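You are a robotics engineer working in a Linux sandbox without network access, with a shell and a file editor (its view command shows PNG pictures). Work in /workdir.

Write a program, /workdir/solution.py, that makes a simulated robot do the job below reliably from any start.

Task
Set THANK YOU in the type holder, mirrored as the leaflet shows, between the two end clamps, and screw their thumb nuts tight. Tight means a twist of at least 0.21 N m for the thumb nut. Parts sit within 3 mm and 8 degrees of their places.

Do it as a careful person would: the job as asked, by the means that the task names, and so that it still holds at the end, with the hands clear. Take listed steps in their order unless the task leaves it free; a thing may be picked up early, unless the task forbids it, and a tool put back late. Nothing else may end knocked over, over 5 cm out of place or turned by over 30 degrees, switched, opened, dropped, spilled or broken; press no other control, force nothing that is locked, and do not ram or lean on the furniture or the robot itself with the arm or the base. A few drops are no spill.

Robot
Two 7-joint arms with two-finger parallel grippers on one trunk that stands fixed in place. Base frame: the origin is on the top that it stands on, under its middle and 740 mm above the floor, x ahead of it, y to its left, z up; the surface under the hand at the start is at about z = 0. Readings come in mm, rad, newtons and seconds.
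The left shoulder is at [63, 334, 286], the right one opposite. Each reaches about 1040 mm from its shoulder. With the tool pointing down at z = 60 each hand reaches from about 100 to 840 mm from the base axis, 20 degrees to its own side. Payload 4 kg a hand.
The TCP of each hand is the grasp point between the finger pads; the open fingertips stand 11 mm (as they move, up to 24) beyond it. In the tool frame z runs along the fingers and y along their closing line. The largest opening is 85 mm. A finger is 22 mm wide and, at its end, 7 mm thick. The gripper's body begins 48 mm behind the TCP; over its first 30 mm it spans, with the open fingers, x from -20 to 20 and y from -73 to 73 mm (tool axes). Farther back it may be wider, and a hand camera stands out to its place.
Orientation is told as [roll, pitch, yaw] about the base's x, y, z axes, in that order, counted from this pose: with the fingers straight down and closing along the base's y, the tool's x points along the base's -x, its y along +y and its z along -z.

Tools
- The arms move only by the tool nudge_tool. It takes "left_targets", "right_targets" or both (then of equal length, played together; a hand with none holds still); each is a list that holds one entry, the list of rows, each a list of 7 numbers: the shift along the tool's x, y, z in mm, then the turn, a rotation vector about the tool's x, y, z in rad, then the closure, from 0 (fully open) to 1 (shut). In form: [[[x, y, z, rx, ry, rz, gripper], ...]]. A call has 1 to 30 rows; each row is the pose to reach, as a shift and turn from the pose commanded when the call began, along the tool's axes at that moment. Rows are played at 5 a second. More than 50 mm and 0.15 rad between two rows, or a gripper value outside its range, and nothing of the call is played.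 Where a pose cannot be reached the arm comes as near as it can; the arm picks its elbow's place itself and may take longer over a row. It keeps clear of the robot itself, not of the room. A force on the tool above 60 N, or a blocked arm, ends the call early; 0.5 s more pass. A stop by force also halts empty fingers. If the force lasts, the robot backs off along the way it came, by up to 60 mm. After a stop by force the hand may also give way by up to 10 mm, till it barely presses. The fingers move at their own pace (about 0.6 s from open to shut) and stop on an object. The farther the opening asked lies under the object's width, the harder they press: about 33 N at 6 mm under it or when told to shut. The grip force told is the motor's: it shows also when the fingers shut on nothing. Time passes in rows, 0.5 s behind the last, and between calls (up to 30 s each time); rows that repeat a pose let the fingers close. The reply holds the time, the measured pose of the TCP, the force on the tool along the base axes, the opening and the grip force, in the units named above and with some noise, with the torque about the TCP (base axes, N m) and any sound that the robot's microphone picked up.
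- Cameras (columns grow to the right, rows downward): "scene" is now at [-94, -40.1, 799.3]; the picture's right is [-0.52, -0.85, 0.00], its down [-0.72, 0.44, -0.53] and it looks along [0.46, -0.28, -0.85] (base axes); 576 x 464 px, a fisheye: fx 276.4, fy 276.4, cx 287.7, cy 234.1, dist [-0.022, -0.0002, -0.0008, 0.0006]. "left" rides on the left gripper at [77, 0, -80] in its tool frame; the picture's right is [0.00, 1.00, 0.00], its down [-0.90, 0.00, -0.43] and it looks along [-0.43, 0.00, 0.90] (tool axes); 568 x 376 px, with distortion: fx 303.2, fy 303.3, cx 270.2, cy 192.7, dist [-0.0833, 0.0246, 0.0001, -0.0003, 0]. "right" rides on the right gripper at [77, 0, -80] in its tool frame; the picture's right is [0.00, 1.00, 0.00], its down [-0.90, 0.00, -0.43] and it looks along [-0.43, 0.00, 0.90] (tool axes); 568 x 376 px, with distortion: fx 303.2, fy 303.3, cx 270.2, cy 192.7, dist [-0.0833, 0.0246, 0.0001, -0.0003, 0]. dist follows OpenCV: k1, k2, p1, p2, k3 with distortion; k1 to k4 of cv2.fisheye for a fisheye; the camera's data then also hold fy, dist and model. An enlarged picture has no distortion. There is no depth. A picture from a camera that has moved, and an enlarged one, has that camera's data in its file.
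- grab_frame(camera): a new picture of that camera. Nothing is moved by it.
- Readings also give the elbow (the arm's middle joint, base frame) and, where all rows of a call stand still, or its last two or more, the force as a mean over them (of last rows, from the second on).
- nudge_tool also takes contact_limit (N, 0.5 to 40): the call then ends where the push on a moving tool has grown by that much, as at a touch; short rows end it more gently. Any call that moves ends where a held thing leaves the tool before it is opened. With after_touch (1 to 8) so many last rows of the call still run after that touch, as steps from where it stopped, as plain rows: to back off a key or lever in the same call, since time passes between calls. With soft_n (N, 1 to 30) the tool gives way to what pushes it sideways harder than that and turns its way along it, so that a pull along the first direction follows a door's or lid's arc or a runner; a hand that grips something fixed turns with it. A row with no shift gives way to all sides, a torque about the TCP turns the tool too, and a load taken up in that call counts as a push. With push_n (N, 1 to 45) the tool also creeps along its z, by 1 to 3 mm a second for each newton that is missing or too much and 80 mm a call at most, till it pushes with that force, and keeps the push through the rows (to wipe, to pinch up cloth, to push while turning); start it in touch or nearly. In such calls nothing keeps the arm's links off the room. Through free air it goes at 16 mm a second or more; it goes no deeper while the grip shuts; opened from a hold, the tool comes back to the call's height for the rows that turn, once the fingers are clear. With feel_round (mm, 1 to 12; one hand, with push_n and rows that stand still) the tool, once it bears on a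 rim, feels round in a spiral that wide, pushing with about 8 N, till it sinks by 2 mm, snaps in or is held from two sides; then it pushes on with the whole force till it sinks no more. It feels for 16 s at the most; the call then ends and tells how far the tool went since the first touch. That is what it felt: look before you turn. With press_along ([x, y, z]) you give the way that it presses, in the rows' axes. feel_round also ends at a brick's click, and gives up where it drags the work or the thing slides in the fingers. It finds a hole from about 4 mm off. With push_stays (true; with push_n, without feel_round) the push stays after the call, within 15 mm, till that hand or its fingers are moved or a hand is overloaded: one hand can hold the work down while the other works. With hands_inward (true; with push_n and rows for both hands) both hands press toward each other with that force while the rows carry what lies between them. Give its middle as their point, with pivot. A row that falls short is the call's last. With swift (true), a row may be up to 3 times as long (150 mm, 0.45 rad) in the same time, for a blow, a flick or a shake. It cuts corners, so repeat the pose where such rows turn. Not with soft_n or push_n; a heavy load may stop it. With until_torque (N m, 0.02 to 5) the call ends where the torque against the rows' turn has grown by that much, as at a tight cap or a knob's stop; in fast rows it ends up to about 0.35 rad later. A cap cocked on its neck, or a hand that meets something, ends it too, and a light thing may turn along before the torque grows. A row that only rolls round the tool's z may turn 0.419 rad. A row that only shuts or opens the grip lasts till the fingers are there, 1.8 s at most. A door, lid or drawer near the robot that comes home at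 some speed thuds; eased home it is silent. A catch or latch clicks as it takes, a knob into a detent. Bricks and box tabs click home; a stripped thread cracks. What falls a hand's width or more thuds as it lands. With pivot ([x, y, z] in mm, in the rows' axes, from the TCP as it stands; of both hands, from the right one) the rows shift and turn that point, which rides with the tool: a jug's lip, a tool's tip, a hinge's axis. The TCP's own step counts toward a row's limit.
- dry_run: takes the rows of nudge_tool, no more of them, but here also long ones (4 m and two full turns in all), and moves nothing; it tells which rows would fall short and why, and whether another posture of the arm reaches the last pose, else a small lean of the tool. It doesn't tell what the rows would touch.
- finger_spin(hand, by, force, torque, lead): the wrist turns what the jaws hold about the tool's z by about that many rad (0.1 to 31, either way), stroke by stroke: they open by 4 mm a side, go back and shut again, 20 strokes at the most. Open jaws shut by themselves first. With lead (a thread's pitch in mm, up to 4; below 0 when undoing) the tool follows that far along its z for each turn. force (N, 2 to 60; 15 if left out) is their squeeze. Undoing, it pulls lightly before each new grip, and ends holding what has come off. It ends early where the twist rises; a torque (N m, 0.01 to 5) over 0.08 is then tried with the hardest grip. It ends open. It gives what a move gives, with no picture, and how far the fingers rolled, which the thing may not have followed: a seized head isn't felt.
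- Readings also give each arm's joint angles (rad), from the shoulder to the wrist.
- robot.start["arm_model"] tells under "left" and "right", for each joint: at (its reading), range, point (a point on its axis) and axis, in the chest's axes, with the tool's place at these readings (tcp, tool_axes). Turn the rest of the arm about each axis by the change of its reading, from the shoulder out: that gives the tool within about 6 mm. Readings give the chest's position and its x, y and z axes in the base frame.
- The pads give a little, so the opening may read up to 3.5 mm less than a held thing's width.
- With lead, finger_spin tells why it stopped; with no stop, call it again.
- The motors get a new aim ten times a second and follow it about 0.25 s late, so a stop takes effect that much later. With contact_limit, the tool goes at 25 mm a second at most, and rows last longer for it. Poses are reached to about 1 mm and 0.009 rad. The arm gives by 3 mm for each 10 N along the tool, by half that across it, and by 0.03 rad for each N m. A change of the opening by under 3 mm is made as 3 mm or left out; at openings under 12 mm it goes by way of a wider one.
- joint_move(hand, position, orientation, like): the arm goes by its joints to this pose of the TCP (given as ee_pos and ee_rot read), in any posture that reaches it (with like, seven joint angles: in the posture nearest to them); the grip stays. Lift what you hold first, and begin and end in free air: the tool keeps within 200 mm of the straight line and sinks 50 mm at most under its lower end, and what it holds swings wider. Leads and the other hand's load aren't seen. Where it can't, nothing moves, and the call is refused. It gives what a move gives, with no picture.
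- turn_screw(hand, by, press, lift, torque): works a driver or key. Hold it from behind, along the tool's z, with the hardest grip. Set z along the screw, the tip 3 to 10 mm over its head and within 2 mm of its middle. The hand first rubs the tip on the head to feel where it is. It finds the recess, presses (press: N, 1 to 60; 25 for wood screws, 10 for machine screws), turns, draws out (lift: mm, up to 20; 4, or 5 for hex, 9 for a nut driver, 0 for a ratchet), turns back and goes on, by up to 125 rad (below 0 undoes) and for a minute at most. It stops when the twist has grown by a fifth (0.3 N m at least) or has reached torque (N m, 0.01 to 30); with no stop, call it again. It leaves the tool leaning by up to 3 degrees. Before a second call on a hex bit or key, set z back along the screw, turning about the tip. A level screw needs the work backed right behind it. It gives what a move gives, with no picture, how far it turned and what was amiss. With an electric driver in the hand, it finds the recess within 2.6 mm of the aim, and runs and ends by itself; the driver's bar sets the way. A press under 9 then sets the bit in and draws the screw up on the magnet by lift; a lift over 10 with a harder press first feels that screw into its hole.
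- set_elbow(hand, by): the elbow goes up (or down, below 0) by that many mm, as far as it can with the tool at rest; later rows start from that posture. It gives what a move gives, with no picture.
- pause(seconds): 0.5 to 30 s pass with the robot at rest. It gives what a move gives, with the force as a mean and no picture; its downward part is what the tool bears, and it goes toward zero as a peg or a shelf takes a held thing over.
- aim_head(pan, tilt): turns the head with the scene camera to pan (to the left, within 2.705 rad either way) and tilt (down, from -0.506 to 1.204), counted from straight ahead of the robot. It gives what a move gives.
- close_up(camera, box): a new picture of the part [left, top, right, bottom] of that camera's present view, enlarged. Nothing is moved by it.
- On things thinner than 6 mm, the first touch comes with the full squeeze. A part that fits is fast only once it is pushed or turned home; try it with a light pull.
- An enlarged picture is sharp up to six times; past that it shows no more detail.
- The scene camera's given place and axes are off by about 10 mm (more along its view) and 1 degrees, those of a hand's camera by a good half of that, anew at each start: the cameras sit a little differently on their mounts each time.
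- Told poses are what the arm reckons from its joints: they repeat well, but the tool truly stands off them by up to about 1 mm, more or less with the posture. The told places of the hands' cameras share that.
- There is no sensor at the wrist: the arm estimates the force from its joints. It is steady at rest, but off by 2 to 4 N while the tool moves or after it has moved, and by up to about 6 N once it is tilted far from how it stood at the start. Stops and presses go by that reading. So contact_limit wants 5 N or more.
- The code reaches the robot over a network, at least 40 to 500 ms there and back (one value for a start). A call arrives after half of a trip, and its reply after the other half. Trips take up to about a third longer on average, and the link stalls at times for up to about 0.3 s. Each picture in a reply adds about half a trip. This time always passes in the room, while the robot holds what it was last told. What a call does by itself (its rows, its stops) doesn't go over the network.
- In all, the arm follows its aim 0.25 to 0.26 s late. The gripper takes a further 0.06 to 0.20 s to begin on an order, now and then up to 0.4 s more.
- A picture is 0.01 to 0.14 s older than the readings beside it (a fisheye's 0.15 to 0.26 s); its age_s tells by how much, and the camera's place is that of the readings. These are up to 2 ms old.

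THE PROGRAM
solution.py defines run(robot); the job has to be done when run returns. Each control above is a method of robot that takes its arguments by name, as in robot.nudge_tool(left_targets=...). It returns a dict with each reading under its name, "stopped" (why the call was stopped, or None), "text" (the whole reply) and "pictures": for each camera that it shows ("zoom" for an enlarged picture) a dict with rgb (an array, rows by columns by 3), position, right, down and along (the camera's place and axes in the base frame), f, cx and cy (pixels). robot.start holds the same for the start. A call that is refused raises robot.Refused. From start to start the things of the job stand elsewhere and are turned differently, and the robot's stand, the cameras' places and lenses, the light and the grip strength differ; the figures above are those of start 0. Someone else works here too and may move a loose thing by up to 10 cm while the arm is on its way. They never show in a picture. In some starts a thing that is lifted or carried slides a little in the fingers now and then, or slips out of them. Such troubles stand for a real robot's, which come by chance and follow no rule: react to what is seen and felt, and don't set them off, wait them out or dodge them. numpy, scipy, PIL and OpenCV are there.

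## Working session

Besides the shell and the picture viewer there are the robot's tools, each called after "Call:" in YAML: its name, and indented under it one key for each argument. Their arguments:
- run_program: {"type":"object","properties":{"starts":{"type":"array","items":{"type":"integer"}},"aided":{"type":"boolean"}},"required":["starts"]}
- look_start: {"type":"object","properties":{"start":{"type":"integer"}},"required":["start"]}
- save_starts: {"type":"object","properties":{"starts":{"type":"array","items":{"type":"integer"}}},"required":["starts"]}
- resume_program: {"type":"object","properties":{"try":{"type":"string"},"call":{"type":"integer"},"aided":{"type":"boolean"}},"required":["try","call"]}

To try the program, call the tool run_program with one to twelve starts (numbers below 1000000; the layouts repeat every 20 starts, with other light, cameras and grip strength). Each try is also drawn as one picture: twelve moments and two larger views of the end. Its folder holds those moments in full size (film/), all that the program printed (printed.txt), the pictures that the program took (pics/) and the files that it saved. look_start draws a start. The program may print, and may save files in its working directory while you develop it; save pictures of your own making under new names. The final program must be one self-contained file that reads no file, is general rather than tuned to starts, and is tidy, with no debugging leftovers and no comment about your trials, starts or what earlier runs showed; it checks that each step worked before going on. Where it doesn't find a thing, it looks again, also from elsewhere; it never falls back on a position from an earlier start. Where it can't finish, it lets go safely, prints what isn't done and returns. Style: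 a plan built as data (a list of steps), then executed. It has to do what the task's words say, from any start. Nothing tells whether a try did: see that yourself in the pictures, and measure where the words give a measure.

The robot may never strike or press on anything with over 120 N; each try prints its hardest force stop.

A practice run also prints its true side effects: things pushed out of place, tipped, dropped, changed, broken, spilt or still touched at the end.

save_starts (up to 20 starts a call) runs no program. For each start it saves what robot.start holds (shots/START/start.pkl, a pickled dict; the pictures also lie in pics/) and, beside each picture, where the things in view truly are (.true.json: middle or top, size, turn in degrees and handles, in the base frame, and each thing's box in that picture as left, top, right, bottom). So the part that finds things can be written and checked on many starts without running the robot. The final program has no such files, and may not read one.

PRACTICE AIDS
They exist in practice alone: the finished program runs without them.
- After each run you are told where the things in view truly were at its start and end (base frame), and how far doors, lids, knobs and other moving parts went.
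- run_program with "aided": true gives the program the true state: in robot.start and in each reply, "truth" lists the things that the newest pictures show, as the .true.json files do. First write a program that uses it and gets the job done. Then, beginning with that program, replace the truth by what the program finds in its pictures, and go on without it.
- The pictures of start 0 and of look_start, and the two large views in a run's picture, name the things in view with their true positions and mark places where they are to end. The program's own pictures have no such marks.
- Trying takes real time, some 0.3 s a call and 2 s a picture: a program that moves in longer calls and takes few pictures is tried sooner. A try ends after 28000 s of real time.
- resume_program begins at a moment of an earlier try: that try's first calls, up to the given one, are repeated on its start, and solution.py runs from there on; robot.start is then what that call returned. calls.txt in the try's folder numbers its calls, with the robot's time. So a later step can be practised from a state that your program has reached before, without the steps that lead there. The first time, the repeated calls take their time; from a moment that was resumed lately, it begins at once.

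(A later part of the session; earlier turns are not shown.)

```bash
cd /workdir; cat src/b_vision.py
```

```text
# ---------------------------------------------------------------------------------- seeing

class View:
    """A picture with its camera; the mount takes the told frame of the camera to the true one."""

    def __init__(self, picture, mount):
        axes = np.array([picture[name] for name in ("right", "down", "along")], float).T
        self.told = rigid(picture["position"], Rotation.from_matrix(axes).as_matrix())
        self.camera = self.told @ mount
        self.picture = picture
        self.rgb = np.asarray(picture["rgb"], np.float32)

    @property
    def eye(self):
        return self.camera[:3, 3]

    def pixels(self, points):
        lens, local = self.picture, apply(inv(self.camera), points)
        across = np.maximum(norm(local[..., :2], axis=-1), 1e-9)
        angle = np.arctan2(across, local[..., 2])
        if lens.get("model") == "fisheye":
            radius = angle * np.polyval([*lens["dist"][3::-1], 1], angle ** 2)
        else:
            radius = np.tan(np.minimum(angle, 1.2))
            if "dist" in lens:
                radius = radius * np.polyval([*lens["dist"][1::-1], 1], radius ** 2)
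        focal = np.array([lens["f"], lens.get("fy", lens["f"])])
        return local[..., :2] * (radius / across)[..., None] * focal + [lens["cx"], lens["cy"]]

    def colours(self, points):
        """The colours at a 2-D array of points; nan outside the picture."""
        pixels = self.pixels(points).astype(np.float32)
        return cv2.remap(self.rgb, pixels, None, cv2.INTER_LINEAR, borderValue=(np.nan,) * 3)

    def footprint(self, base):
        """The least and greatest x and y, in the frame base, of the table that is in the picture."""
        points = grid(np.arange(-700, 701, 20), np.arange(-400, 401, 20), 15)
        inside = points[np.isfinite(self.colours(apply(base, points))[..., 0])][:, :2]
        return (inside.min(0) - 20, inside.max(0) + 20) if len(inside) else (np.zeros(2), np.zeros(2))


def seen_height(view, edges, place):
    """The height at which each edge point shows in the outline: its foot where it faces the camera."""
    facing = ((apply(inv(place), view.eye)[:2] - edges[:, :2]) * edges[:, 2:4]).sum(1) > 0
    return np.where(facing, edges[:, 5], edges[:, 4])


def trace(view, edges, place, reach):
    """Looks across each edge point for its step in colour.

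    Returns rows of x, y, normal and height of the point, and the ray to the step in the camera's frame.
    """
    xy, normal, weights, height = edges[:, :2], edges[:, 2:4], edges[:, 6:], seen_height(view, edges, place)
    points, across = np.c_[xy, np.nan_to_num(height)], np.c_[normal, np.zeros(len(xy))]
    offsets = np.linspace(-1.3, 1.3, 41) * reach
    spacing = offsets[1] - offsets[0]
    pixel = norm(view.eye - place[:3, 3]) / view.picture["f"]
    blur = max(spacing, 0.6 * pixel)
    profiles = view.colours(apply(place, points[:, None] + offsets[:, None] * across[:, None]))
    slopes = -gaussian_filter1d(profiles, blur / spacing, axis=1, order=1, mode="nearest") * blur / spacing
    steps = np.where(weights.any(1, keepdims=True), (slopes * weights[:, None]).sum(-1), norm(slopes, axis=-1))
    steps = np.nan_to_num(steps)
    peaks = (steps[:, 1:-1] > steps[:, :-2]) & (steps[:, 1:-1] >= steps[:, 2:])
    best = 1 + (peaks * steps[:, 1:-1] * np.exp(-(offsets[1:-1] / reach) ** 2)).argmax(1)
    before, peak, after = (steps[np.arange(len(best)), best + k] for k in (-1, 0, 1))
    found = (peak > 2) & (peak > before) & (peak >= after) & np.isfinite(height)
    shift = offsets[best] + spacing * (after - before) / np.maximum(2 * (2 * peak - before - after), 1e-6)
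    rays = apply(inv(view.camera) @ place, points + shift[:, None] * across)
    return np.c_[xy, normal, height, rays][found]


def misfit(traced, camera, place):
    """How far outside its edge each traced ray meets the thing."""
    local = inv(place) @ camera
    eye, rays = local[:3, 3], traced[:, 5:] @ local[:3, :3].T
    hits = eye[:2] + rays[:, :2] * ((traced[:, 4] - eye[2]) / rays[:, 2])[:, None]
    return ((hits - traced[:, :2]) * traced[:, 2:4]).sum(1)


def solve(misfits, start, spread, noise):
    """Robust least squares for values that lie about spread from zero, and a swelling of the outline."""
    spread = np.r_[spread, 0.3]

    def residuals(scaled):
        values = scaled * spread
        errors = (misfits(values[:-1]) - values[-1]) / noise
        return np.r_[np.sign(errors) * np.sqrt(np.log1p(errors ** 2)), scaled]

    return least_squares(residuals, np.r_[start, 0] / spread, method="lm", max_nfev=400).x[:-1] * spread[:-1]


def fit(view, edges, guess, spread, reaches):
    """Lays the edges on the picture.  Returns their frame, the share that agrees, and the traced rows."""
    centre = frame(z=np.nanmean(edges[:, 4]))
    pixel = norm(view.eye - guess[:3, 3]) / view.picture["f"]

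    def place(values):
        return guess @ centre @ twist(values) @ inv(centre)

    values = np.zeros(6)
    for reach in reaches:
        traced = trace(view, edges, place(values), reach)
        values = solve(lambda v: misfit(traced, view.camera, place(v)), values, spread, reach / 4)
    agree = np.abs(misfit(traced, view.camera, place(values))) < max(0.5, 0.8 * pixel)
    return place(values), agree.sum() / np.isfinite(seen_height(view, edges, place(values))).sum(), traced


def log_ratio(rgb, above, below):
    return np.log((rgb[..., above] + 8) / (rgb[..., below] + 8))


def brassiness(rgb):
    """Brass is a deep yellow, unless it mirrors a lamp."""
    return np.minimum(log_ratio(rgb, 1, 2) + np.clip((rgb[..., 0] - 215) / 30, 0, 1.3), 1.4)


# For each family: its mark in a picture, the least contrast and likeness, the template's cell and half size.
FAMILIES = {
    "letter": (lambda rgb: -np.log(rgb[..., 1] + 20), 0.25, 0.8, 1.5, 13),
    "heart": (lambda rgb: log_ratio(rgb, 0, 1), 0.3, 0.85, 1.5, 13),
    "clamp": (lambda rgb: np.minimum(log_ratio(rgb, 2, 0), 0.5), 0.3, 0.65, 3.0, 21),
    "nut": (brassiness, 0.4, 0.65, 1.5, 13),
}


@cache
def templates(family):
    """The kinds and yaws of a family's templates, with their figures and the cells that count."""
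    cell, half = FAMILIES[family][3:]
    size, fine = 2 * half + 1, 8

    def draw(polygons, yaw):
        canvas = np.zeros((size * fine, size * fine), np.float32)
        turned = [np.array(p) @ frame(yaw=yaw)[:2, :2].T * fine / cell + (size * fine - 1) / 2 for p in polygons]
        cv2.fillPoly(canvas, [np.round(p).astype(np.int32) for p in turned], 1)
        return cv2.GaussianBlur(cv2.resize(canvas, (size, size), interpolation=cv2.INTER_AREA), (0, 0), 0.6)

    labels, figures, supports = [], [], []
    for kind, shape in SHAPES.items():
        if shape.family == family:
            for yaw in np.arange(0, 2 * pi / shape.symmetry - 0.01, pi / 20):
                figure = draw(shape.polygons, yaw)
                if family in ("letter", "heart"):
                    support = draw([both_sides([(11.5, -15.5), (11.5, 15.5)])], yaw) > 0.5
                else:
                    support = cv2.dilate(figure, cv2.getStructuringElement(cv2.MORPH_ELLIPSE, (7, 7))) > 0.5
                    support &= draw([arc(0, 0, 6, 0, 360, 13)], 0) < 0.5
                labels.append((kind, yaw))
                figures.append(figure.ravel())
                supports.append(support.ravel() / support.sum())
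    return labels, np.array(figures, np.float32).T, np.array(supports, np.float32).T


def match(view, base, family):
    """The parts of a family that stand on the plane of the frame base, as (likeness, part), best first."""
    mark, least_contrast, least_likeness, cell, half = FAMILIES[family]
    labels, figures, supports = templates(family)
    height, size = SHAPES[labels[0][0]].height, 2 * half + 1
    low, high = view.footprint(base)
    if (high - low).min() < cell * size:
        return []
    points = grid(np.arange(low[0], high[0], cell / 2), np.arange(low[1], high[1], cell / 2), height)
    marks = mark(cv2.GaussianBlur(view.colours(apply(base, points)), (0, 0), 1))[::2, ::2]
    seen = np.isfinite(marks)
    marks = np.where(seen, marks - np.median(marks[seen]), 0).astype(np.float32)
    disc = cv2.getStructuringElement(cv2.MORPH_ELLIPSE, (half | 1, half | 1))
    standing_out = cv2.blur(marks - cv2.erode(marks, np.ones((size, size))), (half, half))
    likely = (standing_out > least_contrast / 2) & cv2.erode(seen.astype(np.uint8), disc).astype(bool)
    if family == "letter":
        likely &= cv2.dilate(marks, disc) - cv2.erode(marks, disc) > least_contrast
    windows = np.lib.stride_tricks.sliding_window_view(np.pad(marks, half), (size, size))
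    centred = figures - (figures * supports).sum(0)
    variance = (centred ** 2 * supports).sum(0)
    hits, cells = [], np.argwhere(likely)
    for chunk in np.array_split(cells, len(cells) // 4000 + 1):
        patches = windows[chunk[:, 0], chunk[:, 1]].reshape(len(chunk), size * size)
        contrast = patches @ (centred * supports) / variance
        scatter = np.maximum(patches ** 2 @ supports - (patches @ supports) ** 2, 1e-6)
        likeness = contrast * np.sqrt(variance / scatter) * (contrast > least_contrast)
        hits += [(row.max(), row.argmax(), *points[2 * i, 2 * j, :2])
                 for row, (i, j) in zip(likeness, chunk) if row.max() > least_likeness]
    found = []
    for likeness, index, x, y in sorted(hits, reverse=True):
        if all(np.hypot(x - u, y - v) > cell * half for _, _, u, v in found):
            found.append((likeness, index, x, y))
    return [(likeness, Part(labels[index][0], base @ frame(x, y, 0, labels[index][1])))
            for likeness, index, x, y in found]


def find_holder(view):
    """The holder's frame, roughly: a red rail of the right length with the grey plate beside it."""
    points = grid(np.arange(-100, 800, 2.0), np.arange(-700, 700, 2.0), RAIL_TOP - 3)
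    red = np.nan_to_num(log_ratio(view.colours(points), 0, 1)) > 0.7
    count, labels = cv2.connectedComponents(red.astype(np.uint8))
    for label in range(1, count):
        spots = points[labels == label][:, :2]
        if len(spots) > 100:
            variances, axes = np.linalg.eigh(np.cov(spots.T))
            width, length = np.sqrt(12 * variances)
            if width < 30 and 125 < length < 185:
                for sign in (1, -1):
                    holder = frame(*spots.mean(0), 0, np.arctan2(*(sign * axes[::-1, 1]))) @ frame(y=50)
                    plate = view.colours(apply(holder, grid(np.arange(-70, 71, 5), np.arange(-30, 41, 5), 15)))
                    if np.median(np.abs(log_ratio(plate, 0, 2))) < 0.25:
                        return holder
    return None


def best_outline(view, base, mark, outside, inside, xs, ys, yaws):
    """The frame in which mark is highest at the points inside against the points outside."""
    shifts = grid(xs, ys).reshape(-1, 1, 3)
    scores = []
    for yaw in yaws:
        inner, outer = (mark(view.colours(apply(base, shifts + apply(frame(yaw=yaw), points))))
                        for points in (inside, outside))
        scores.append(np.nan_to_num(inner - outer).mean(1))
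    turn, shift = np.unravel_index(np.argmax(scores), np.shape(scores))
    return base @ frame(*shifts[shift, 0], yaws[turn]), np.max(scores)


def table_likeness(view, holder):
    """A function that is near 1 for the colours of the table round the holder, and near 0 for others."""
    around = view.colours(apply(holder, grid(np.arange(-300, 301, 5), np.arange(-200, 81, 5))))
    table = np.nanmedian(log_ratio(around, 0, 2))
    return lambda rgb: np.exp(-((log_ratio(rgb, 0, 2) - table) / (0.35 * table)) ** 2)


def find_leaflet(view, holder):
    """The frame at the middle of the foot of the leaflet's front sheet, and how well it stands out."""
    table = table_likeness(view, holder)

    def border(inset):
        up = np.arange(10, 100, 6.0)
        sides = [np.c_[np.full(len(up), s * (210 - inset)), up / 2, up * 0.87] for s in (1, -1)]
        return np.vstack([grid(np.arange(-200, 201, 10), [inset / 2], inset * 0.87)[0], *sides])

    return best_outline(view, holder, lambda rgb: 1 - table(rgb), border(-7), border(7),
                        np.arange(-260, 261, 5), np.arange(70, 300, 4), np.radians(np.arange(-12, 13, 1.5)))


def find_wall(view, holder):
    """A frame on the table's far edge, with y toward the wall, and how well that edge stands out."""
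    xs = np.arange(-650, 651, 10)
    return best_outline(view, holder, table_likeness(view, holder), grid(xs, [10])[0], grid(xs, [-10])[0],
                        [0], np.arange(280, 600, 4), np.radians(np.arange(-6, 7)))


def calibrate(views, traces, holder, mount_spread, holder_spread):
    """The camera's mount and the holder's frame that agree best with the holder's traced edges."""
    def misfits(values):
        mount, place = twist(values[:6]), holder @ twist(values[6:])
        return np.concatenate([misfit(traced, view.told @ mount, place) / norm(view.eye - holder[:3, 3]) * 200
                               for view, traced in zip(views, traces)])

    values = np.zeros(12)
    for noise in (10, 2, 0.4):
        values = solve(misfits, values, np.r_[mount_spread, holder_spread], noise)
    return twist(values[:6]), holder @ twist(values[6:]), np.median(np.abs(misfits(values)))
```

```bash
cd /workdir; cat src/c_arm.py; cat solution.py; cat explib.py
```

```text
# ---------------------------------------------------------------------------------- the arms

TOOL_AXES = np.diag([-1.0, 1, -1, 1])
FULL_OPENING, WRIST, CARRY, HIGH = 85.0, 309.0, 92.0, 330.0
POST = [rod((0, 0, -40), (0, 0, 10), 42), rod((-5, 0, 0), (-5, 0, 800), 22),
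        Solid(frame(-19, 0, 103), (91, 25, 9))]


def tip_depth(opening):
    """How far the fingertips stand beyond the TCP."""
    return 24 - 13 * (opening / FULL_OPENING) ** 3


@cache
def hand_balls(opening):
    """Balls (x, y, z, radius) that fill the hand, in its frame."""
    tip, half = -tip_depth(opening), opening / 2
    side = [(x, half + 3.5, tip + 3.5, 3.5) for x in (-7.5, 0, 7.5)]
    side += [(x, half + 6, tip + z, 6) for x in (-5, 5) for z in (13, 24)]
    side += [(0, half + 12, tip + 42, 15), (0, 53, 63, 20), (0, 22, 63, 20), (-50, 22, 160, 28)]
    middle = [(0, 0, z, 46) for z in (115, 165, 215, 265)] + [(32, 0, 110, 30), (-50, 0, 110, 28), (-85, 0, 95, 26)]
    return np.array(side + [(x, -y, z, radius) for x, y, z, radius in side] + middle, float)


def place_balls(poses, balls):
    """The balls of a hand at each of the poses."""
    frames = frame(*np.reshape(poses, (-1, 5)).T)
    centres = balls[:, :3] @ frames[:, :3, :3].transpose(0, 2, 1) + frames[:, None, :3, 3]
    return np.concatenate([centres, np.broadcast_to(balls[:, 3:], centres.shape[:2] + (1,))], -1)


def subdivide(poses, stride, turn=0.14):
    """Poses along the straight lines through the given ones, without the first."""
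    path = []
    for a, b in itertools.pairwise(poses):
        count = int(max(norm((b - a)[:3]) / stride, norm((b - a)[3:]) / turn)) + 1
        path += [a + (b - a) * k / count for k in range(1, count + 1)]


def travel(*poses):
    """The time that the way through the poses takes."""
    return sum(np.hypot(norm((b - a)[:3]) / 225, norm((b - a)[3:]) / 0.7) for a, b in itertools.pairwise(poses))


def above(pose, height=CARRY):
    """The pose drawn back along the fingers till the TCP is at that height."""
    return pose_like(frame(*pose) @ frame(z=(height - pose[2]) / np.cos(pose[4])), pose)


def pose_like(matrix, near):
    """The pose of a frame, with the count of turns in its yaw as in another pose."""
    pose = pose_of(matrix)
    pose[3] = near[3] + wrap(pose[3] - near[3])
    return pose


class Arm:
    def __init__(self, robot, name):
        self.robot, self.name = robot, name
        start = robot.start
        model, chest = start["arm_model"][name], rigid(start["chest position"], np.array(start["chest axes"]).T)
        self.points, self.axes = apply(chest, model["point"]), np.array(model["axis"]) @ chest[:3, :3].T
        self.zero, self.limits = np.array(model["at"]), np.array(model["range"])
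        self.home = chest @ rigid(model["tcp"], np.array(model["tool_axes"]).T) @ TOOL_AXES
        self.shoulder = np.r_[self.points[0, :2], self.points[1, 2]]
        self.column = rod((*self.shoulder[:2], 0), self.shoulder, 52)
        self.mount, self.holder = np.eye(4), None
        self.opening = FULL_OPENING
        self.read(start)

    def read(self, reply, aim=None):
        """Takes in a reply.  Rows count from the commanded frame, which is kept track of as aim."""
        self.joints = np.array(reply[f"{self.name}_joint angles"])
        self.width = reply[f"{self.name}_width"]
        self.hand = rigid(reply[f"{self.name}_ee_pos"],
                          Rotation.from_euler("xyz", reply[f"{self.name}_ee_rot"]).as_matrix())
        error = np.full(6, np.inf) if aim is None else untwist(inv(aim) @ self.hand)
        if norm(error[:3]) > 3 or norm(error[3:]) > 0.03:
            self.aim, self.sureness = self.hand, 1
        else:
            self.sureness = min(self.sureness + 1, 6)
            self.aim = aim @ twist(error / self.sureness)
        self.pose = self.unwound(self.aim, np.sign(self.axes[6] @ self.home[:3, 2]) * self.joints[6])

    def bearing(self, pose):
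        x, y, _ = apply(frame(*pose), (0, 0, WRIST)) - self.shoulder
        return np.arctan2(y, x)

    def unwound(self, matrix, roll=0.0):
        """The pose of a frame, with the count of turns that leaves the last joint near roll."""
        pose = pose_of(matrix)
        return pose_like(matrix, (0, 0, 0, self.bearing(pose) + pi + roll))

    def reaches(self, poses):
        spans = norm(place_balls(poses, np.array([[0, 0, WRIST, 0]]))[:, 0, :3] - self.shoulder, axis=1)
        return 255 < spans.min() and spans.max() < 718

    def suits(self, pose):
        return abs(pose[3] - self.bearing(pose) - pi) < pi - 0.15 and self.reaches(pose)

    def forward(self, joints):
        """The hand's frame, and a point and the axis of each joint."""
        moved, points, axes = np.eye(4), [], []
        for point, axis, angle in zip(self.points, self.axes, joints - self.zero):
            points.append(apply(moved, point))
            axes.append(moved[:3, :3] @ axis)
            turn = cv2.Rodrigues(axis * angle)[0]
            moved = moved @ rigid(point - turn @ point, turn)
        return moved @ self.home, np.array(points), np.array(axes)

    def follow(self, joints, poses):
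        """The joints after the poses, and balls that fill the links on the way; None at a joint's end."""
        links = []
        hand, points, axes = self.forward(joints)
        limits = np.c_[np.minimum(self.limits[:, 0] + 0.06, joints - 0.02),
                       np.maximum(self.limits[:, 1] - 0.06, joints + 0.02)]
        for target in frame(*subdivide(poses, 25, 0.1).T):
            error = np.r_[(target - hand)[:3, 3] / 1000, cv2.Rodrigues(target[:3, :3] @ hand[:3, :3].T)[0].ravel()]
            jacobian = np.r_[np.cross(axes, hand[:3, 3] - points).T / 1000, axes.T]
            joints = joints + jacobian.T @ np.linalg.solve(jacobian @ jacobian.T + 1e-5 * np.eye(6), error)
            if (joints < limits[:, 0]).any() or (joints > limits[:, 1]).any():
                return None
            hand, points, axes = self.forward(joints)
            links.append(np.r_[np.linspace(points[1], points[3], 7)[1:], np.linspace(points[3], points[5], 6)[1:]])
        return joints, np.concatenate([links, np.full((len(links), 11, 1), 50.0)], -1)

    def solids(self, joints=None):
        hand, points, _ = self.forward(self.joints if joints is None else joints)
        balls = hand_balls(round(self.width if joints is None else FULL_OPENING))
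        return [self.column, rod(points[1], points[3], 50), rod(points[3], points[5], 50),
                *(Solid(hand @ frame(*ball[:3]), (0, 0, 0), ball[3]) for ball in balls)]

    def rows(self, poses, opening):
        origin = inv(self.aim @ TOOL_AXES)
        return [[*map(float, untwist(origin @ frame(*pose) @ TOOL_AXES)), float(1 - opening / FULL_OPENING)]
                for pose in poses]

    def nudge(self, rows, aim=None, **options):
        """Plays the rows.  Returns why they were not played to their end, or None."""
        reply = self.robot.nudge_tool(**{f"{self.name}_targets": [rows]}, **options)
        hindrance = reply["stopped"] or ("out of reach" if "out of reach" in reply["text"] else None)
        self.read(reply, None if hindrance else aim)
        return hindrance

    def move(self, *poses, stride=45, **options):
        """Goes through the poses on straight lines.  Returns why it ended early, or None."""
        path = subdivide([self.pose, *poses], stride)
        for stretch in np.array_split(path, (len(path) - 1) // 20 + 1):
            hindrance = self.nudge(self.rows(stretch, self.opening), frame(*stretch[-1]), **options)
            if hindrance:
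                return hindrance
        return None

    def go(self, *poses, **options):
        hindrance = self.move(*poses, **options)
        if hindrance:
            raise Setback(f"the {self.name} arm did not get through: {hindrance}")

    def set_opening(self, opening):
        self.opening = opening
        self.nudge([[0, 0, 0, 0, 0, 0, float(1 - opening / FULL_OPENING)]], self.aim)

    def would_pass(self, poses, opening):
        """Asks the robot whether the hand can go through the poses."""
        path = subdivide([self.pose, *poses], 4000, 1.5)
        try:
            reply = self.robot.dry_run(**{f"{self.name}_targets": [self.rows(path, opening)]})
        except self.robot.Refused:
            return True
        return "fall short" not in reply["text"]

    def look(self):
        return View(self.robot.grab_frame(camera=self.name)["pictures"][self.name], self.mount)


import numpy as np, time
from scipy.spatial.transform import Rotation as Rot
R0=np.diag([-1.,1,-1])
def rpy2R(r): return Rot.from_euler('xyz',r).as_matrix()@R0
class Ex:
    def __init__(s,robot):
        s.r=robot; s.last=dict(robot.start); s.g={'left':0,'right':0}
    def pose(s,h): return np.array(s.last[h+'_ee_pos']), rpy2R(s.last[h+'_ee_rot'])
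    def rows(s,h,p,R,g=None,step=45,astep=0.14):
        p0,Ra=s.pose(h)
        d=Ra.T@(np.array(p,float)-p0); w=Rot.from_matrix(Ra.T@R).as_rotvec()
        n=max(1,int(np.ceil(max(np.linalg.norm(d)/step,np.linalg.norm(w)/astep))))
        if g is not None: s.g[h]=g
        return [[*map(float,d*k/n),*map(float,w*k/n),s.g[h]] for k in range(1,n+1)]
    def go(s,h,p,rpy,g=None,step=45,**kw):
        rows=s.rows(h,p,rpy2R(rpy),g,step)
        t=time.time()
        r=s.r.nudge_tool(**{h+'_targets':[rows]},**kw); s.last.update(r)
        print('go',h,np.round(p,1),np.round(rpy,3),'->',r[h+'_ee_pos'],r[h+'_ee_rot'],'F',r[h+'_force'],'w',r[h+'_width'],r['stopped'],list(r['pictures']),'t',r['t'],round(time.time()-t,1))
        return r
import pickle
def run(robot):
    e=Ex(robot); log=[]; h='right'
    C=np.array([324.4,-149.7]); Y=-1.5727
    def H(x,y,z): return [C[0]+x*np.cos(Y)-y*np.sin(Y),C[1]+x*np.sin(Y)+y*np.cos(Y),z]
    def shot(tag,box=None):
        r=robot.close_up(camera=h,box=box) if box else robot.grab_frame(camera=h)
        log.append(dict(tag=tag,h=h,pic=r['pictures']['zoom' if box else h],read={k:v for k,v in e.last.items() if k!='pictures'}))
    def grip(g):
        e.g[h]=g; r=robot.nudge_tool(right_targets=[[[0,0,0,0,0,0,g]]]); e.last.update(r); print('grip',g,r['right_width'],r['right_gripper_force'],r['right_force'],r['t'])
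    B=[170,200,370,340]
    def pick(x,y,yaw,z,w,tag):
        e.go(h,[x,y,110],[0,0,yaw],g=1-w/85); shot(tag+' pre'); e.go(h,[x,y,z+15],[0,0,yaw]); e.go(h,[x,y,z],[0,0,yaw],step=5); shot(tag+' low'); grip(1); e.go(h,[x,y,100],[0,0,yaw]); shot(tag+' held'); shot(tag+' held',B)
    def put(X,Yh,yaw,z,w,tag,off=0):
        e.go(h,H(X+off,Yh,100),[0,0,yaw]); e.go(h,H(X+off,Yh,z+32),[0,0,yaw]); shot(tag+' hover'); shot(tag+' hover',B)
        r=e.go(h,H(X+off,Yh,z-3),[0,0,yaw],step=3,contact_limit=6); print(r['text'])
        shot(tag+' down',B)
        if off:
            zz=r['right_ee_pos'][2]+0.7
            e.go(h,H(X,Yh,zz),[0,0,yaw],step=1,contact_limit=6); shot(tag+' slid',B)
        grip(1-w/85); p=e.last['right_ee_pos']; e.go(h,[p[0],p[1],100],[0,0,yaw]); shot(tag+' after')
    e.go(h,[400,-430,200],[0,0,1.85])
    a=np.radians(-74); pick(286+10.5*np.cos(a),-493+10.5*np.sin(a),a+np.pi,26,45,'clamp')
    put(100,0,Y+np.pi,38,40,'clamp')
    a=np.radians(-43); pick(558,-511,a+np.pi,37,52,'t'); put(48.4,28.4,Y+np.pi,49,40,'t',-3)
    a=np.radians(92); e.go(h,[371,-354,110],[0,0,a]); pick(371,-354,a,37,52,'y'); put(24.2,-28.4,Y+2*np.pi-0.001,49,40,'y',-3) if False else None
    e.go(h,[371,-354,110],[0,0,3.1]); put(24.2,28.4,Y+2*np.pi,49,40,'y',-3)
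    e.go(h,[400,-523,110],[0,0,2.6]); pick(400,-523,2.6,27,48,'nut')
    yaw=Y+np.pi
    e.go(h,H(100,0,100),[0,0,yaw]); e.go(h,H(100,0,70),[0,0,yaw]); shot('nut hover'); shot('nut hover',B)
    r=e.go(h,H(100,0,40),[0,0,yaw],step=2,contact_limit=6); print(r['text']); shot('nut down',B)
    for k in range(4):
        t=time.time(); r=robot.finger_spin(hand=h,by=25,lead=1.25,torque=0.3); e.last.update(r); print(r['text'],time.time()-t); shot('spun',B)
    p=e.last['right_ee_pos']; e.go(h,[p[0],p[1],120],e.last['right_ee_rot']); shot('end')
    pickle.dump(log,open('log7.pkl','wb'))
import numpy as np, time
from scipy.spatial.transform import Rotation as Rot
R0=np.diag([-1.,1,-1])
def rpy2R(r): return Rot.from_euler('xyz',r).as_matrix()@R0
class Ex:
    def __init__(s,robot):
        s.r=robot; s.last=dict(robot.start); s.g={'left':0,'right':0}
    def pose(s,h): return np.array(s.last[h+'_ee_pos']), rpy2R(s.last[h+'_ee_rot'])
    def rows(s,h,p,R,g=None,step=45,astep=0.14):
        p0,Ra=s.pose(h)
        d=Ra.T@(np.array(p,float)-p0); w=Rot.from_matrix(Ra.T@R).as_rotvec()
        n=max(1,int(np.ceil(max(np.linalg.norm(d)/step,np.linalg.norm(w)/astep))))
        if g is not None: s.g[h]=g
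        return [[*map(float,d*k/n),*map(float,w*k/n),s.g[h]] for k in range(1,n+1)]
    def go(s,h,p,rpy,g=None,step=45,**kw):
        rows=s.rows(h,p,rpy2R(rpy),g,step)
        t=time.time()
        r=s.r.nudge_tool(**{h+'_targets':[rows]},**kw); s.last.update(r)
        print('go',h,np.round(p,1),np.round(rpy,3),'->',r[h+'_ee_pos'],r[h+'_ee_rot'],'F',r[h+'_force'],'w',r[h+'_width'],r['stopped'],list(r['pictures']),'t',r['t'],round(time.time()-t,1))
        return r
```

```bash
cd /workdir; cat tmp/t_scene.py; echo ------; cat tmp/t_det.py; echo -----; cat tmp/t_cal2.py; echo; cat dbg.py; cat mont.py; ls runs; cat runs/012_start1/printed.txt | cut -c1-400
```

```text
import sys,json,time,pickle; sys.path.insert(0,'/workdir')
from sol import *
from mont import mont
np.set_printoptions(suppress=True,linewidth=200)
ims=[]; M={}; HH={}
for s in range(20):
    if s==15: continue
    d=pickle.load(open(f'shots/{s}/start.pkl','rb')); t=time.time()
    T=json.load(open(f'shots/{s}/pics/000_scene.true.json'))['things']; lf=[t for t in T if t['name']=='leaflet'][0]
    B=[t for t in T if 'box' in t and ('block' in t['name'] or 'nut' in t['name'])]
    P=np.array([t['centre'] for t in B]); px=np.array([[(t['box'][0]+t['box'][2])/2,(t['box'][1]+t['box'][3])/2] for t in B])
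    r=least_squares(lambda m:np.r_[(View(d['pictures']['scene'],twist(m)).pixels(P)-px).ravel()/0.4,m/[10,10,20,.02,.02,.02]],np.zeros(6),x_scale=[10,10,20,.02,.02,.02],loss='soft_l1')
    M[s]=r.x; v=View(d['pictures']['scene'],twist(r.x))
    H=find_holder(v); L,ls=find_leaflet(v,H); W,ws=find_wall(v,H); HH[s]=H
    Lt=frame(*lf['centre'][:2],0,np.radians(lf['yaw']))@frame(y=-99)
    print(s,r.x.round(3),pose_of(H)[[0,1,3]].round(2),'leaf err',pose_of(inv(Lt)@L)[[0,1,3]].round(2),round(ls,2),'wall',pose_of(inv(H)@W)[[1,3]].round(2),round(ws,2))
pickle.dump((M,HH),open('tmp/scene_mounts.pkl','wb'))
------
import sys,json,time,pickle; sys.path.insert(0,'/workdir')
from sol import *
np.set_printoptions(suppress=True,linewidth=200)
M,HH=pickle.load(open('tmp/scene_mounts.pkl','rb'))
def kind(t):
    n=t['name'].split(); return n[1].upper() if n[0]=='letter' else 'heart' if n[0]=='heart' else n[-1]
for s in (0,1,2,3,4,5,6,7):
    d=pickle.load(open(f'shots/{s}/start.pkl','rb')); T=json.load(open(f'shots/{s}/pics/000_scene.true.json'))['things']
    for cam in ('left','right'):
        v=View(d['pictures'][cam],np.eye(4)); t=time.time(); out=[]
        for fam in FAMILIES:
            for lk,p in match(v,HH[s],fam):
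                n=min(T,key=lambda t:norm(p.place[:2,3]-t['centre'][:2])); dd=norm(p.place[:2,3]-n['centre'][:2])
                if apply(inv(HH[s]),p.place[:3,3])[1]>150 and dd>30: continue
                out.append(f"{p.kind}:{lk:.2f}"+('' if dd<30 and kind(n)==p.kind else f"!{kind(n) if dd<30 else ''}"))
        print(s,cam,round(time.time()-t,1),' '.join(out),'|',[kind(t) for t in json.load(open(f'shots/{s}/pics/000_{cam}.true.json'))['things'] if 'box' in t])
-----
import sys,json,time,pickle; sys.path.insert(0,'/workdir')
from sol import *
import sol
from mont import mont
from dbg import overlay
np.set_printoptions(suppress=True,linewidth=200)
def rep(v,tr,H):
    e=misfit(tr,v.camera,H); out=[]
    for nm,m in [('p-y',(tr[:,3]<-.5)&(abs(tr[:,0])>80)),('p+y',(tr[:,3]>.5)&(abs(tr[:,0])>80)),('p-x',(tr[:,2]<-.5)&(abs(tr[:,0])>80)),('p+x',(tr[:,2]>.5)&(abs(tr[:,0])>80)),
       ('r-y',(tr[:,3]<-.5)&(abs(tr[:,0])<80)),('r+y',(tr[:,3]>.5)&(abs(tr[:,0])<80)),('r-x',(tr[:,2]<-.5)&(abs(tr[:,0])<80)),('r+x',(tr[:,2]>.5)&(abs(tr[:,0])<80))]:
        out.append(f'{nm} {np.median(e[m]):5.2f}' if m.sum()>2 else f'{nm}      ')
    return ' '.join(out)
for f,tags in (('runs/005_start1/log1.pkl',('full',)),('runs/005_start1/log1.pkl',('holder',)),('runs/008_start1/log3.pkl',('full',))):
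    L=[l for l in pickle.load(open(f,'rb')) if l['tag'] in tags]; H=frame(324.4,-149.7,0,-1.5727)
    M=twist([1.2,2.75,-5.03,0.008,0.0081,-0.0107] if '005' in f else [-4.00,1.46,8.19,-0.0072,-0.0006,-0.0052])
    for it in range(2):
        V=[View(l['pic'],M) for l in L]; T=[trace(v,HOLDER_EDGES,H,2.5) for v in V]
        M,H,e=calibrate(V,T,H,[8,8,8,.015,.015,.015],[20,20,.001,.0001,.0001,.05])
    print(untwist(M).round(4),pose_of(H).round(4),e)
    for l,tr in list(zip(L,T))[::1 if 'full' in tags else 2]: v=View(l['pic'],M); print(apply(inv(H),v.eye).round(),rep(v,tr,H))

import numpy as np, cv2
def overlay(S,v,edges,place,traced=None,sc=2,crop=True):
    im=cv2.resize(np.ascontiguousarray(v.picture['rgb'][...,::-1]),None,fx=sc,fy=sc,interpolation=cv2.INTER_CUBIC)
    xy,n=edges[:,:2],edges[:,2:4]; facing=((S.apply(np.linalg.inv(place),v.eye)[:2]-xy)*n).sum(1)>0
    z=np.where(facing,edges[:,5],edges[:,4]); ok=np.isfinite(z)
    px=(v.pixels(S.apply(place,np.c_[xy,z][ok]))+.5)*sc-.5
    for p in px: cv2.circle(im,tuple(np.round(p*16).astype(int)),16,(0,255,0),-1,cv2.LINE_AA,4)
    if traced is not None:
        for p in (v.pixels(S.apply(v.camera,traced[:,5:]))+.5)*sc-.5: cv2.circle(im,tuple(np.round(p*16).astype(int)),12,(255,0,255),-1,cv2.LINE_AA,4)
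    if crop:
        c=px.mean(0); r=max(np.ptp(px,axis=0).max()*0.65,20); im=cv2.getRectSubPix(im,(int(2*r),int(2*r)),tuple(c))
    return im
import sys, cv2, numpy as np
def mont(ims, cols, out, labels=None):
    h=max(i.shape[0] for i in ims); w=max(i.shape[1] for i in ims)
    rows=(len(ims)+cols-1)//cols
    M=np.zeros((rows*h,cols*w,3),np.uint8)
    for k,i in enumerate(ims):
        if i.ndim==2: i=cv2.cvtColor(i,cv2.COLOR_GRAY2BGR)
        i=np.ascontiguousarray(i).copy()
        if labels: cv2.putText(i,str(labels[k]),(3,14),0,0.45,(0,255,255),1)
        M[k//cols*h:k//cols*h+i.shape[0],k%cols*w:k%cols*w+i.shape[1]]=i
    cv2.imwrite(out,M)
if __name__=='__main__':
    out,cols=sys.argv[1],int(sys.argv[2]); fs=sys.argv[3:]
    sc=1
    if fs[0].startswith('x'): sc=float(fs[0][1:]); fs=fs[1:]
    ims=[cv2.imread(f) for f in fs]
    if sc!=1: ims=[cv2.resize(i,None,fx=sc,fy=sc,interpolation=cv2.INTER_AREA if sc<1 else cv2.INTER_CUBIC) for i in ims]
    mont(ims,cols,out,[f.split('/')[-1][:-4] if 'shots' not in f else f.split('/')[1] for f in fs])
002_start1
003_start1
004_start1
005_start1
006_start1
007_start1
008_start1
009_start1
010_start1
011_start1
012_start1
go right [ 400 -430  200] [0.   0.   1.85] -> [399.9, -429.7, 199.7] [0.002, -0.003, 1.853] F [1.4, 0.3, -0.7] w 85.1 None [] t 3.5 3.9
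go right [ 288.9 -503.1  110. ] [0.   0.   1.85] -> [289.9, -503.4, 109.8] [-0.002, 0.005, 1.847] F [0.1, 0.9, 0.3] w 45.2 None [] t 5.7 2.2
go right [ 288.9 -503.1   41. ] [0.   0.   1.85] -> [288.6, -502.5, 40.6] [0.002, -0.005, 1.846] F [1.2, 0.0, 1.8] w 45.2 None [] t 7.2 1.9
go right [ 288.9 -503.1   26. ] [0.   0.   1.85] -> [288.4, -503.5, 26.9] [0.002, 0.005, 1.857] F [0.5, -0.1, 1.2] w 45.2 None [] t 9.2 2.5
grip 1 25.8 24.0 [0.4, -0.2, 1.0] 11.4
go right [ 288.9 -503.1  100. ] [0.   0.   1.85] -> [289.1, -503.0, 99.5] [-0.003, -0.003, 1.847] F [0.7, -0.2, -1.7] w 25.8 None [] t 12.5 3.5
go right [ 324.2 -249.7  100. ] [0.    0.    1.569] -> [323.2, -249.7, 100.0] [-0.002, 0.002, 1.572] F [-0.7, -0.8, -1.0] w 25.8 None [] t 15.2 6.5
go right [ 324.2 -249.7   70. ] [0.    0.    1.569] -> [323.9, -249.8, 69.5] [0.0, 0.0, 1.572] F [0.2, 0.2, -1.4] w 25.8 None [] t 16.1 2.1
go right [ 324.2 -249.7   35. ] [0.    0.    1.569] -> [324.4, -249.7, 60.6] [0.0, 0.004, 1.566] F [0.7, -1.3, 3.6] w 25.8 stopped in row 5 (right hand): the force on the tool changed by as much as was asked; the commanded pose now lies on the row's line, as far along as the tool got [] t 18.5 5.1
t: 18.5
left_ee_pos: [541.1, 45.7, 345.5]
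left_ee_rot: [0.0, 0.0, -0.001]
left_force: [-0.1, 0.2, 0.0]
left_wrist_torque: [-0.09, 0.04, 0.07]
left_width: 85.1
left_gripper_force: 0.1
left_joint angles: [0.379, 0.651, -0.372, 0.85, 0.223, 1.672, 2.485]
left_elbow: [298.0, 242.0, 622.0]
right_ee_pos: [324.4, -249.7, 60.6]
right_ee_rot: [0.0, 0.004, 1.566]
right_force: [0.7, -1.3, 3.6]
right_wrist_torque: [0.08, 0.07, 0.09]
right_width: 25.8
right_gripper_force: 23.8
right_joint angles: [0.576, 0.442, 0.365, 2.395, -0.433, 0.361, -1.412]
right_elbow: [216.0, -236.1, 665.1]
right joints allow a turn about the tool's z of: [2.618, -6.283]
chest position: [0.0, 0.0, 285.8]
chest axes: [[1.0, 0.0, 0.0], [0.0, 1.0, 0.0], [0.0, 0.0, 1.0]]
head pan, tilt: [-0.037, 0.836]
stopped in row 5 (right hand): the force on the tool changed by as much as was asked; the commanded pose now lies on the row's line, as far along as the tool got
grip 0.5294117647058824 40.7 0.2 [1.4, -0.2, 4.1] 20.1
go right [ 324.6 -249.2  100. ] [0.    0.    1.569] -> [324.0, -250.3, 100.2] [-0.002, 0.0, 1.564] F [-0.1, 0.9, -0.7] w 40.3 None [] t 20.9 1.1
go right [ 558 -511  110] [0.    0.    2.391] -> [560.0, -508.6, 109.6] [0.002, -0.007, 2.395] F [0.4, -0.3, -1.4] w 52.4 None [] t 24.4 3.2
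go right [ 558 -511   52] [0.    0.    2.391] -> [558.0, -511.4, 52.0] [-0.004, -0.002, 2.394] F [-0.3, 0.0, 1.6] w 52.4 None [] t 25.8 1.5
go right [ 558 -511   37] [0.    0.    2.391] -> [558.4, -511.8, 36.8] [0.004, 0.005, 2.393] F [1.1, -1.1, -1.6] w 52.4 None [] t 28.1 2.1
grip 1 31.9 24.2 [1.1, -1.0, -1.6] 29.7
go right [ 558 -511  100] [0.    0.    2.391] -> [557.4, -510.9, 99.6] [0.0, -0.002, 2.384] F [3.0, -0.9, -1.0] w 31.9 None [] t 30.9 2.7
go right [ 352.7 -195.2  100. ] [0.    0.    1.569] -> [350.9, -196.1, 99.5] [0.0, 0.0, 1.571] F [1.9, -1.8, 0.9] w 31.9 None [] t 34.0 5.3
go right [ 352.7 -195.2   81. ] [0.    0.    1.569] -> [353.5, -195.1, 80.6] [0.002, -0.002, 1.574] F [1.2, -0.6, 2.6] w 31.9 None [] t 34.9 2.0
go right [ 352.7 -195.2   46. ] [0.    0.    1.569] -> [353.7, -195.1, 56.9] [-0.005, 0.0, 1.565] F [0.3, -0.6, 0.8] w 31.9 stopped in row 11 (right hand): the force on the tool changed by as much as was asked; the commanded pose now lies on the row's line, as far along as the tool got [] t 38.4 4.4
t: 38.4
left_ee_pos: [541.1, 45.7, 345.5]
left_ee_rot: [0.0, 0.0, -0.001]
left_force: [-0.2, 0.3, 0.0]
left_wrist_torque: [-0.11, 0.02, 0.08]
left_width: 85.1
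left_gripper_force: 0.1
left_joint angles: [0.379, 0.651, -0.372, 0.85, 0.223, 1.672, 2.485]
left_elbow: [298.0, 241.9, 621.9]
right_ee_pos: [353.7, -195.1, 56.9]
right_ee_rot: [-0.005, 0.0, 1.565]
right_force: [0.3, -0.6, 0.8]
right_wrist_torque: [0.08, 0.1, -0.02]
right_width: 31.9
right_gripper_force: 24.0
right_joint angles: [0.723, 0.511, 0.391, 2.26, -0.45, 0.436, -1.543]
right_elbow: [220.1, -197.0, 652.0]
right joints allow a turn about the tool's z of: [2.269, -6.283]
chest position: [0.0, 0.0, 285.8]
chest axes: [[1.0, 0.0, 0.0], [0.0, 1.0, 0.0], [0.0, 0.0, 1.0]]
head pan, tilt: [-0.037, 0.836]
stopped in row 11 (right hand): the force on the tool changed by as much as was asked; the commanded pose now lies on the row's line, as far along as the tool got
go right [ 352.7 -198.2   57.6] [0.    0.    1.569] -> [352.3, -197.8, 57.7] [0.003, 0.0, 1.572] F [1.4, 0.9, -0.3] w 31.9 None [] t 40.2 2.3
grip 0.5294117647058824 39.9 0.0 [1.4, 0.6, -0.2] 41.6
go right [ 352.6 -197.7  100. ] [0.    0.    1.569] -> [351.8, -197.9, 100.0] [-0.007, -0.002, 1.564] F [0.1, 1.7, -0.2] w 39.9 None [] t 42.7 1.1
go right [ 371 -354  110] [0.    0.    1.606] -> [371.3, -354.3, 110.0] [0.003, 0.002, 1.604] F [-0.6, 1.9, -1.0] w 39.9 None [] t 44.7 2.3
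go right [ 371 -354  110] [0.    0.    1.606] -> [371.2, -353.7, 110.1] [0.005, 0.003, 1.604] F [-0.9, 0.8, -1.4] w 52.1 None [] t 46.1 1.4
go right [ 371 -354   52] [0.    0.    1.606] -> [371.4, -353.9, 52.1] [-0.004, -0.004, 1.612] F [0.2, -0.9, 1.3] w 52.1 None [] t 47.6 1.4
go right [ 371 -354   37] [0.    0.    1.606] -> [370.4, -354.1, 37.0] [-0.003, 0.004, 1.606] F [-0.1, 1.3, -1.2] w 52.1 None [] t 49.1 2.1
grip 1 0.0 19.1 [0.3, 1.6, -2.6] 50.9
go right [ 371 -354  100] [0.    0.    1.606] -> [370.6, -354.2, 99.8] [0.002, 0.002, 1.604] F [2.0, -0.6, 0.0] w 0.0 None [] t 52.0 1.8
go right [ 371 -354  110] [0.  0.  3.1] -> [372.1, -353.8, 110.2] [-0.002, -0.005, 3.103] F [-0.5, -0.7, -0.7] w 0.0 None [] t 55.6 3.8
go right [ 352.8 -171.   100. ] [0.   0.   4.71] -> [353.2, -170.8, 100.1] [0.005, 0.003, -1.573] F [-0.4, -0.4, 1.1] w 0.0 None [] t 58.7 4.7
go right [ 352.8 -171.    81. ] [0.   0.   4.71] -> [352.3, -171.1, 80.3] [-0.007, -0.003, -1.576] F [1.2, 0.1, 2.3] w 0.0 None [] t 59.6 2.1
go right [ 352.8 -171.    46. ] [0.   0.   4.71] -> [353.0, -170.7, 46.5] [0.004, -0.003, -1.576] F [2.2, -2.8, 1.5] w 0.0 None [] t 63.3 3.7
t: 63.3
left_ee_pos: [541.1, 45.7, 345.5]
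left_ee_rot: [0.0, 0.0, -0.001]
left_force: [-0.4, 0.1, -0.1]
left_wrist_torque: [-0.09, -0.01, 0.04]
left_width: 85.1
left_gripper_force: 0.2
left_joint angles: [0.379, 0.651, -0.374, 0.85, 0.223, 1.672, 2.485]
left_elbow: [298.0, 242.0, 622.0]
right_ee_pos: [353.0, -170.7, 46.5]
right_ee_rot: [0.004, -0.003, -1.576]
right_force: [2.2, -2.8, 1.5]
right_wrist_torque: [0.46, 0.4, 0.07]
right_width: 0.0
right_gripper_force: 19.7
right_joint angles: [0.311, 0.557, -0.251, 2.213, 0.349, 0.408, 0.719]
right_elbow: [272.1, -268.1, 643.9]
right joints allow a turn about the tool's z of: [5.411, -3.142]
chest position: [0.0, 0.0, 285.8]
chest axes: [[1.0, 0.0, 0.0], [0.0, 1.0, 0.0], [0.0, 0.0, 1.0]]
head pan, tilt: [-0.037, 0.836]
go right [ 352.8 -174.    47.2] [0.   0.   4.71] -> [353.0, -174.5, 47.8] [0.003, 0.005, -1.576] F [-0.4, 0.5, -0.3] w 0.0 None [] t 65.1 1.7
grip 0.5294117647058824 39.9 0.0 [1.0, 0.9, 0.7] 66.7
go right [ 352.9 -174.5  100. ] [0.   0.   4.71] -> [353.0, -174.5, 100.2] [-0.004, -0.003, -1.575] F [-0.4, 1.4, -1.1] w 39.9 None [] t 68.0 1.5
go right [ 400 -523  110] [0.  0.  2.6] -> [399.4, -522.7, 108.5] [-0.003, -0.002, 2.594] F [0.4, 1.7, 0.0] w 39.9 None [] t 72.2 4.3
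go right [ 400 -523  110] [0.  0.  2.6] -> [401.0, -522.8, 110.2] [-0.004, 0.0, 2.606] F [0.4, 0.1, -0.9] w 47.9 None [] t 73.6 2.8
go right [ 400 -523   42] [0.  0.  2.6] -> [399.3, -523.2, 41.6] [0.007, 0.0, 2.597] F [0.7, 0.0, -0.6] w 47.9 None [] t 75.0 1.7
go right [ 400 -523   27] [0.  0.  2.6] -> [400.1, -522.7, 27.3] [-0.002, 0.001, 2.606] F [3.1, -0.7, 1.0] w 47.9 None [] t 76.3 1.5
grip 1 28.5 23.5 [1.6, 0.2, 1.4] 78.4
go right [ 400 -523  100] [0.  0.  2.6] -> [399.9, -523.2, 100.4] [0.0, 0.0, 2.595] F [0.8, -0.3, -1.7] w 28.5 None [] t 79.7 3.6
go right [ 324.2 -249.7  100. ] [0.    0.    1.569] -> [323.4, -250.1, 100.3] [0.0, 0.0, 1.575] F [4.2, -1.1, -0.3] w 28.5 None [] t 82.7 4.3
go right [ 324.2 -249.7   70. ] [0.    0.    1.569] -> [324.0, -249.7, 69.5] [0.0, -0.004, 1.567] F [1.1, -0.3, -1.1] w 28.5 None [] t 83.6 1.7
go right [ 324.2 -249.7   40. ] [0.    0.    1.569] -> [324.0, -250.1, 56.7] [0.0, -0.004, 1.567] F [1.4, 0.0, 1.3] w 28.1 stopped in row 8 (right hand): the force on the tool changed by as much as was asked; the commanded pose now lies on the row's line, as far along as the tool got [] t 86.7 3.8
t: 86.7
left_ee_pos: [541.1, 45.7, 345.5]
left_ee_rot: [0.0, 0.0, -0.001]
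left_force: [-0.4, 0.1, 0.0]
left_wrist_torque: [-0.04, -0.05, 0.05]
left_width: 85.1
left_gripper_force: 0.0
left_joint angles: [0.379, 0.651, -0.374, 0.85, 0.223, 1.672, 2.485]
left_elbow: [297.9, 241.9, 622.0]
right_ee_pos: [324.0, -250.1, 56.7]
right_ee_rot: [0.0, -0.004, 1.567]
right_force: [1.4, 0.0, 1.3]
right_wrist_torque: [-0.01, 0.04, 0.02]
right_width: 28.1
right_gripper_force: 23.8
right_joint angles: [0.805, 0.508, 0.689, 2.41, -0.798, 0.45, -1.011]
right_elbow: [209.0, -184.9, 651.0]
right joints allow a turn about the tool's z of: [2.618, -6.283]
chest position: [0.0, 0.0, 285.8]
chest axes: [[1.0, 0.0, 0.0], [0.0, 1.0, 0.0], [0.0, 0.0, 1.0]]
head pan, tilt: [-0.037, 0.836]
stopped in row 8 (right hand): the force on the tool changed by as much as was asked; the commanded pose now lies on the row's line, as far along as the tool got
t: 148.3
left_ee_pos: [541.1, 45.7, 345.4]
left_ee_rot: [0.0, 0.0, -0.001]
left_force: [-0.4, 0.0, 0.1]
left_mean force: [-0.38, 0.05, 0.05]
left_wrist_torque: [-0.04, -0.05, 0.05]
left_width: 85.1
left_gripper_force: 0.1
left_joint angles: [0.379, 0.651, -0.374, 0.85, 0.223, 1.672, 2.485]
left_elbow: [297.9, 241.9, 622.0]
right_ee_pos: [323.0, -250.3, 54.2]
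right_ee_rot: [0.009, -0.003, -0.7]
right_force: [2.0, 1.5, 1.1]
right_mean force: [2.0, 1.5, 1.2]
right_wrist_torque: [-0.22, 0.3, 0.06]
right_width: 42.6
right_gripper_force: 0.0
right_joint angles: [1.049, 0.661, 1.079, 2.429, -1.086, 0.663, -2.941]
right_elbow: [199.0, -107.0, 614.9]
chest position: [0.0, 0.0, 285.8]
chest axes: [[1.0, 0.0, 0.0], [0.0, 1.0, 0.0], [0.0, 0.0, 1.0]]
head pan, tilt: [-0.037, 0.836]
fingers rolled: 14.835
strokes: 6 99.47075581550598
t: 220.5
left_ee_pos: [541.1, 45.7, 345.4]
left_ee_rot: [0.0, 0.0, -0.001]
left_force: [-0.2, 0.0, 0.2]
left_mean force: [-0.24, -0.02, 0.19]
left_wrist_torque: [-0.04, -0.03, 0.04]
left_width: 85.1
left_gripper_force: 0.0
left_joint angles: [0.377, 0.651, -0.374, 0.85, 0.223, 1.672, 2.485]
left_elbow: [297.9, 241.9, 622.0]
right_ee_pos: [323.5, -250.3, 51.8]
right_ee_rot: [0.0, -0.005, -0.702]
right_force: [0.1, -0.2, 1.2]
right_mean force: [0.15, -0.12, 1.25]
right_wrist_torque: [0.05, 0.03, 0.07]
right_width: 42.6
right_gripper_force: 0.0
right_joint angles: [1.037, 0.658, 1.049, 2.424, -1.073, 0.642, -2.965]
right_elbow: [201.0, -108.8, 615.1]
chest position: [0.0, 0.0, 285.8]
chest axes: [[1.0, 0.0, 0.0], [0.0, 1.0, 0.0], [0.0, 0.0, 1.0]]
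head pan, tilt: [-0.037, 0.836]
fingers rolled: 15.708
strokes: 6 101.93405270576477
t: 271.0
left_ee_pos: [541.1, 45.7, 345.5]
left_ee_rot: [0.0, 0.0, -0.001]
left_force: [-0.3, 0.0, 0.2]
left_mean force: [-0.28, -0.05, 0.16]
left_wrist_torque: [-0.05, -0.04, 0.04]
left_width: 85.1
left_gripper_force: 0.0
left_joint angles: [0.377, 0.651, -0.375, 0.85, 0.223, 1.672, 2.485]
left_elbow: [297.9, 241.9, 622.0]
right_ee_pos: [324.1, -250.6, 50.2]
right_ee_rot: [0.0, 0.002, 2.355]
right_force: [-0.1, -0.7, -1.4]
right_mean force: [0.01, -0.64, -1.45]
right_wrist_torque: [-0.04, -0.04, -0.05]
right_width: 42.6
right_gripper_force: 0.0
right_joint angles: [0.476, 0.468, 0.244, 2.403, -0.375, 0.3, -0.686]
right_elbow: [233.1, -246.9, 661.0]
chest position: [0.0, 0.0, 285.8]
chest axes: [[1.0, 0.0, 0.0], [0.0, 1.0, 0.0], [0.0, 0.0, 1.0]]
head pan, tilt: [-0.037, 0.836]
fingers rolled: 7.4
strokes: 5
stopped: the twist at the wrist rose to the torque asked for 78.04479837417603
t: 282.8
left_ee_pos: [541.1, 45.7, 345.5]
left_ee_rot: [0.0, 0.0, -0.001]
left_force: [-0.2, 0.0, 0.2]
left_mean force: [-0.3, -0.06, 0.18]
left_wrist_torque: [-0.05, -0.04, 0.04]
left_width: 85.1
left_gripper_force: 0.1
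left_joint angles: [0.377, 0.651, -0.375, 0.85, 0.223, 1.672, 2.485]
left_elbow: [297.9, 241.9, 622.0]
right_ee_pos: [324.0, -250.6, 50.0]
right_ee_rot: [0.002, 0.002, 2.346]
right_force: [1.5, 1.3, -1.1]
right_mean force: [1.43, 1.25, -1.1]
right_wrist_torque: [-0.2, 0.32, 0.06]
right_width: 42.6
right_gripper_force: 0.1
right_joint angles: [0.482, 0.469, 0.248, 2.403, -0.377, 0.302, -0.693]
right_elbow: [233.0, -246.1, 659.9]
chest position: [0.0, 0.0, 285.8]
chest axes: [[1.0, 0.0, 0.0], [0.0, 1.0, 0.0], [0.0, 0.0, 1.0]]
head pan, tilt: [-0.037, 0.836]
fingers rolled: 0.035
strokes: 2
stopped: the twist at the wrist rose to the torque asked for 21.28392791748047
go right [ 324.  -250.6  120. ] [2.000e-03 2.000e-03 2.346e+00] -> [324.5, -250.6, 120.1] [0.0, 0.002, 2.344] F [1.3, 1.6, -0.9] w 0.0 None [] t 284.5 1.7
```

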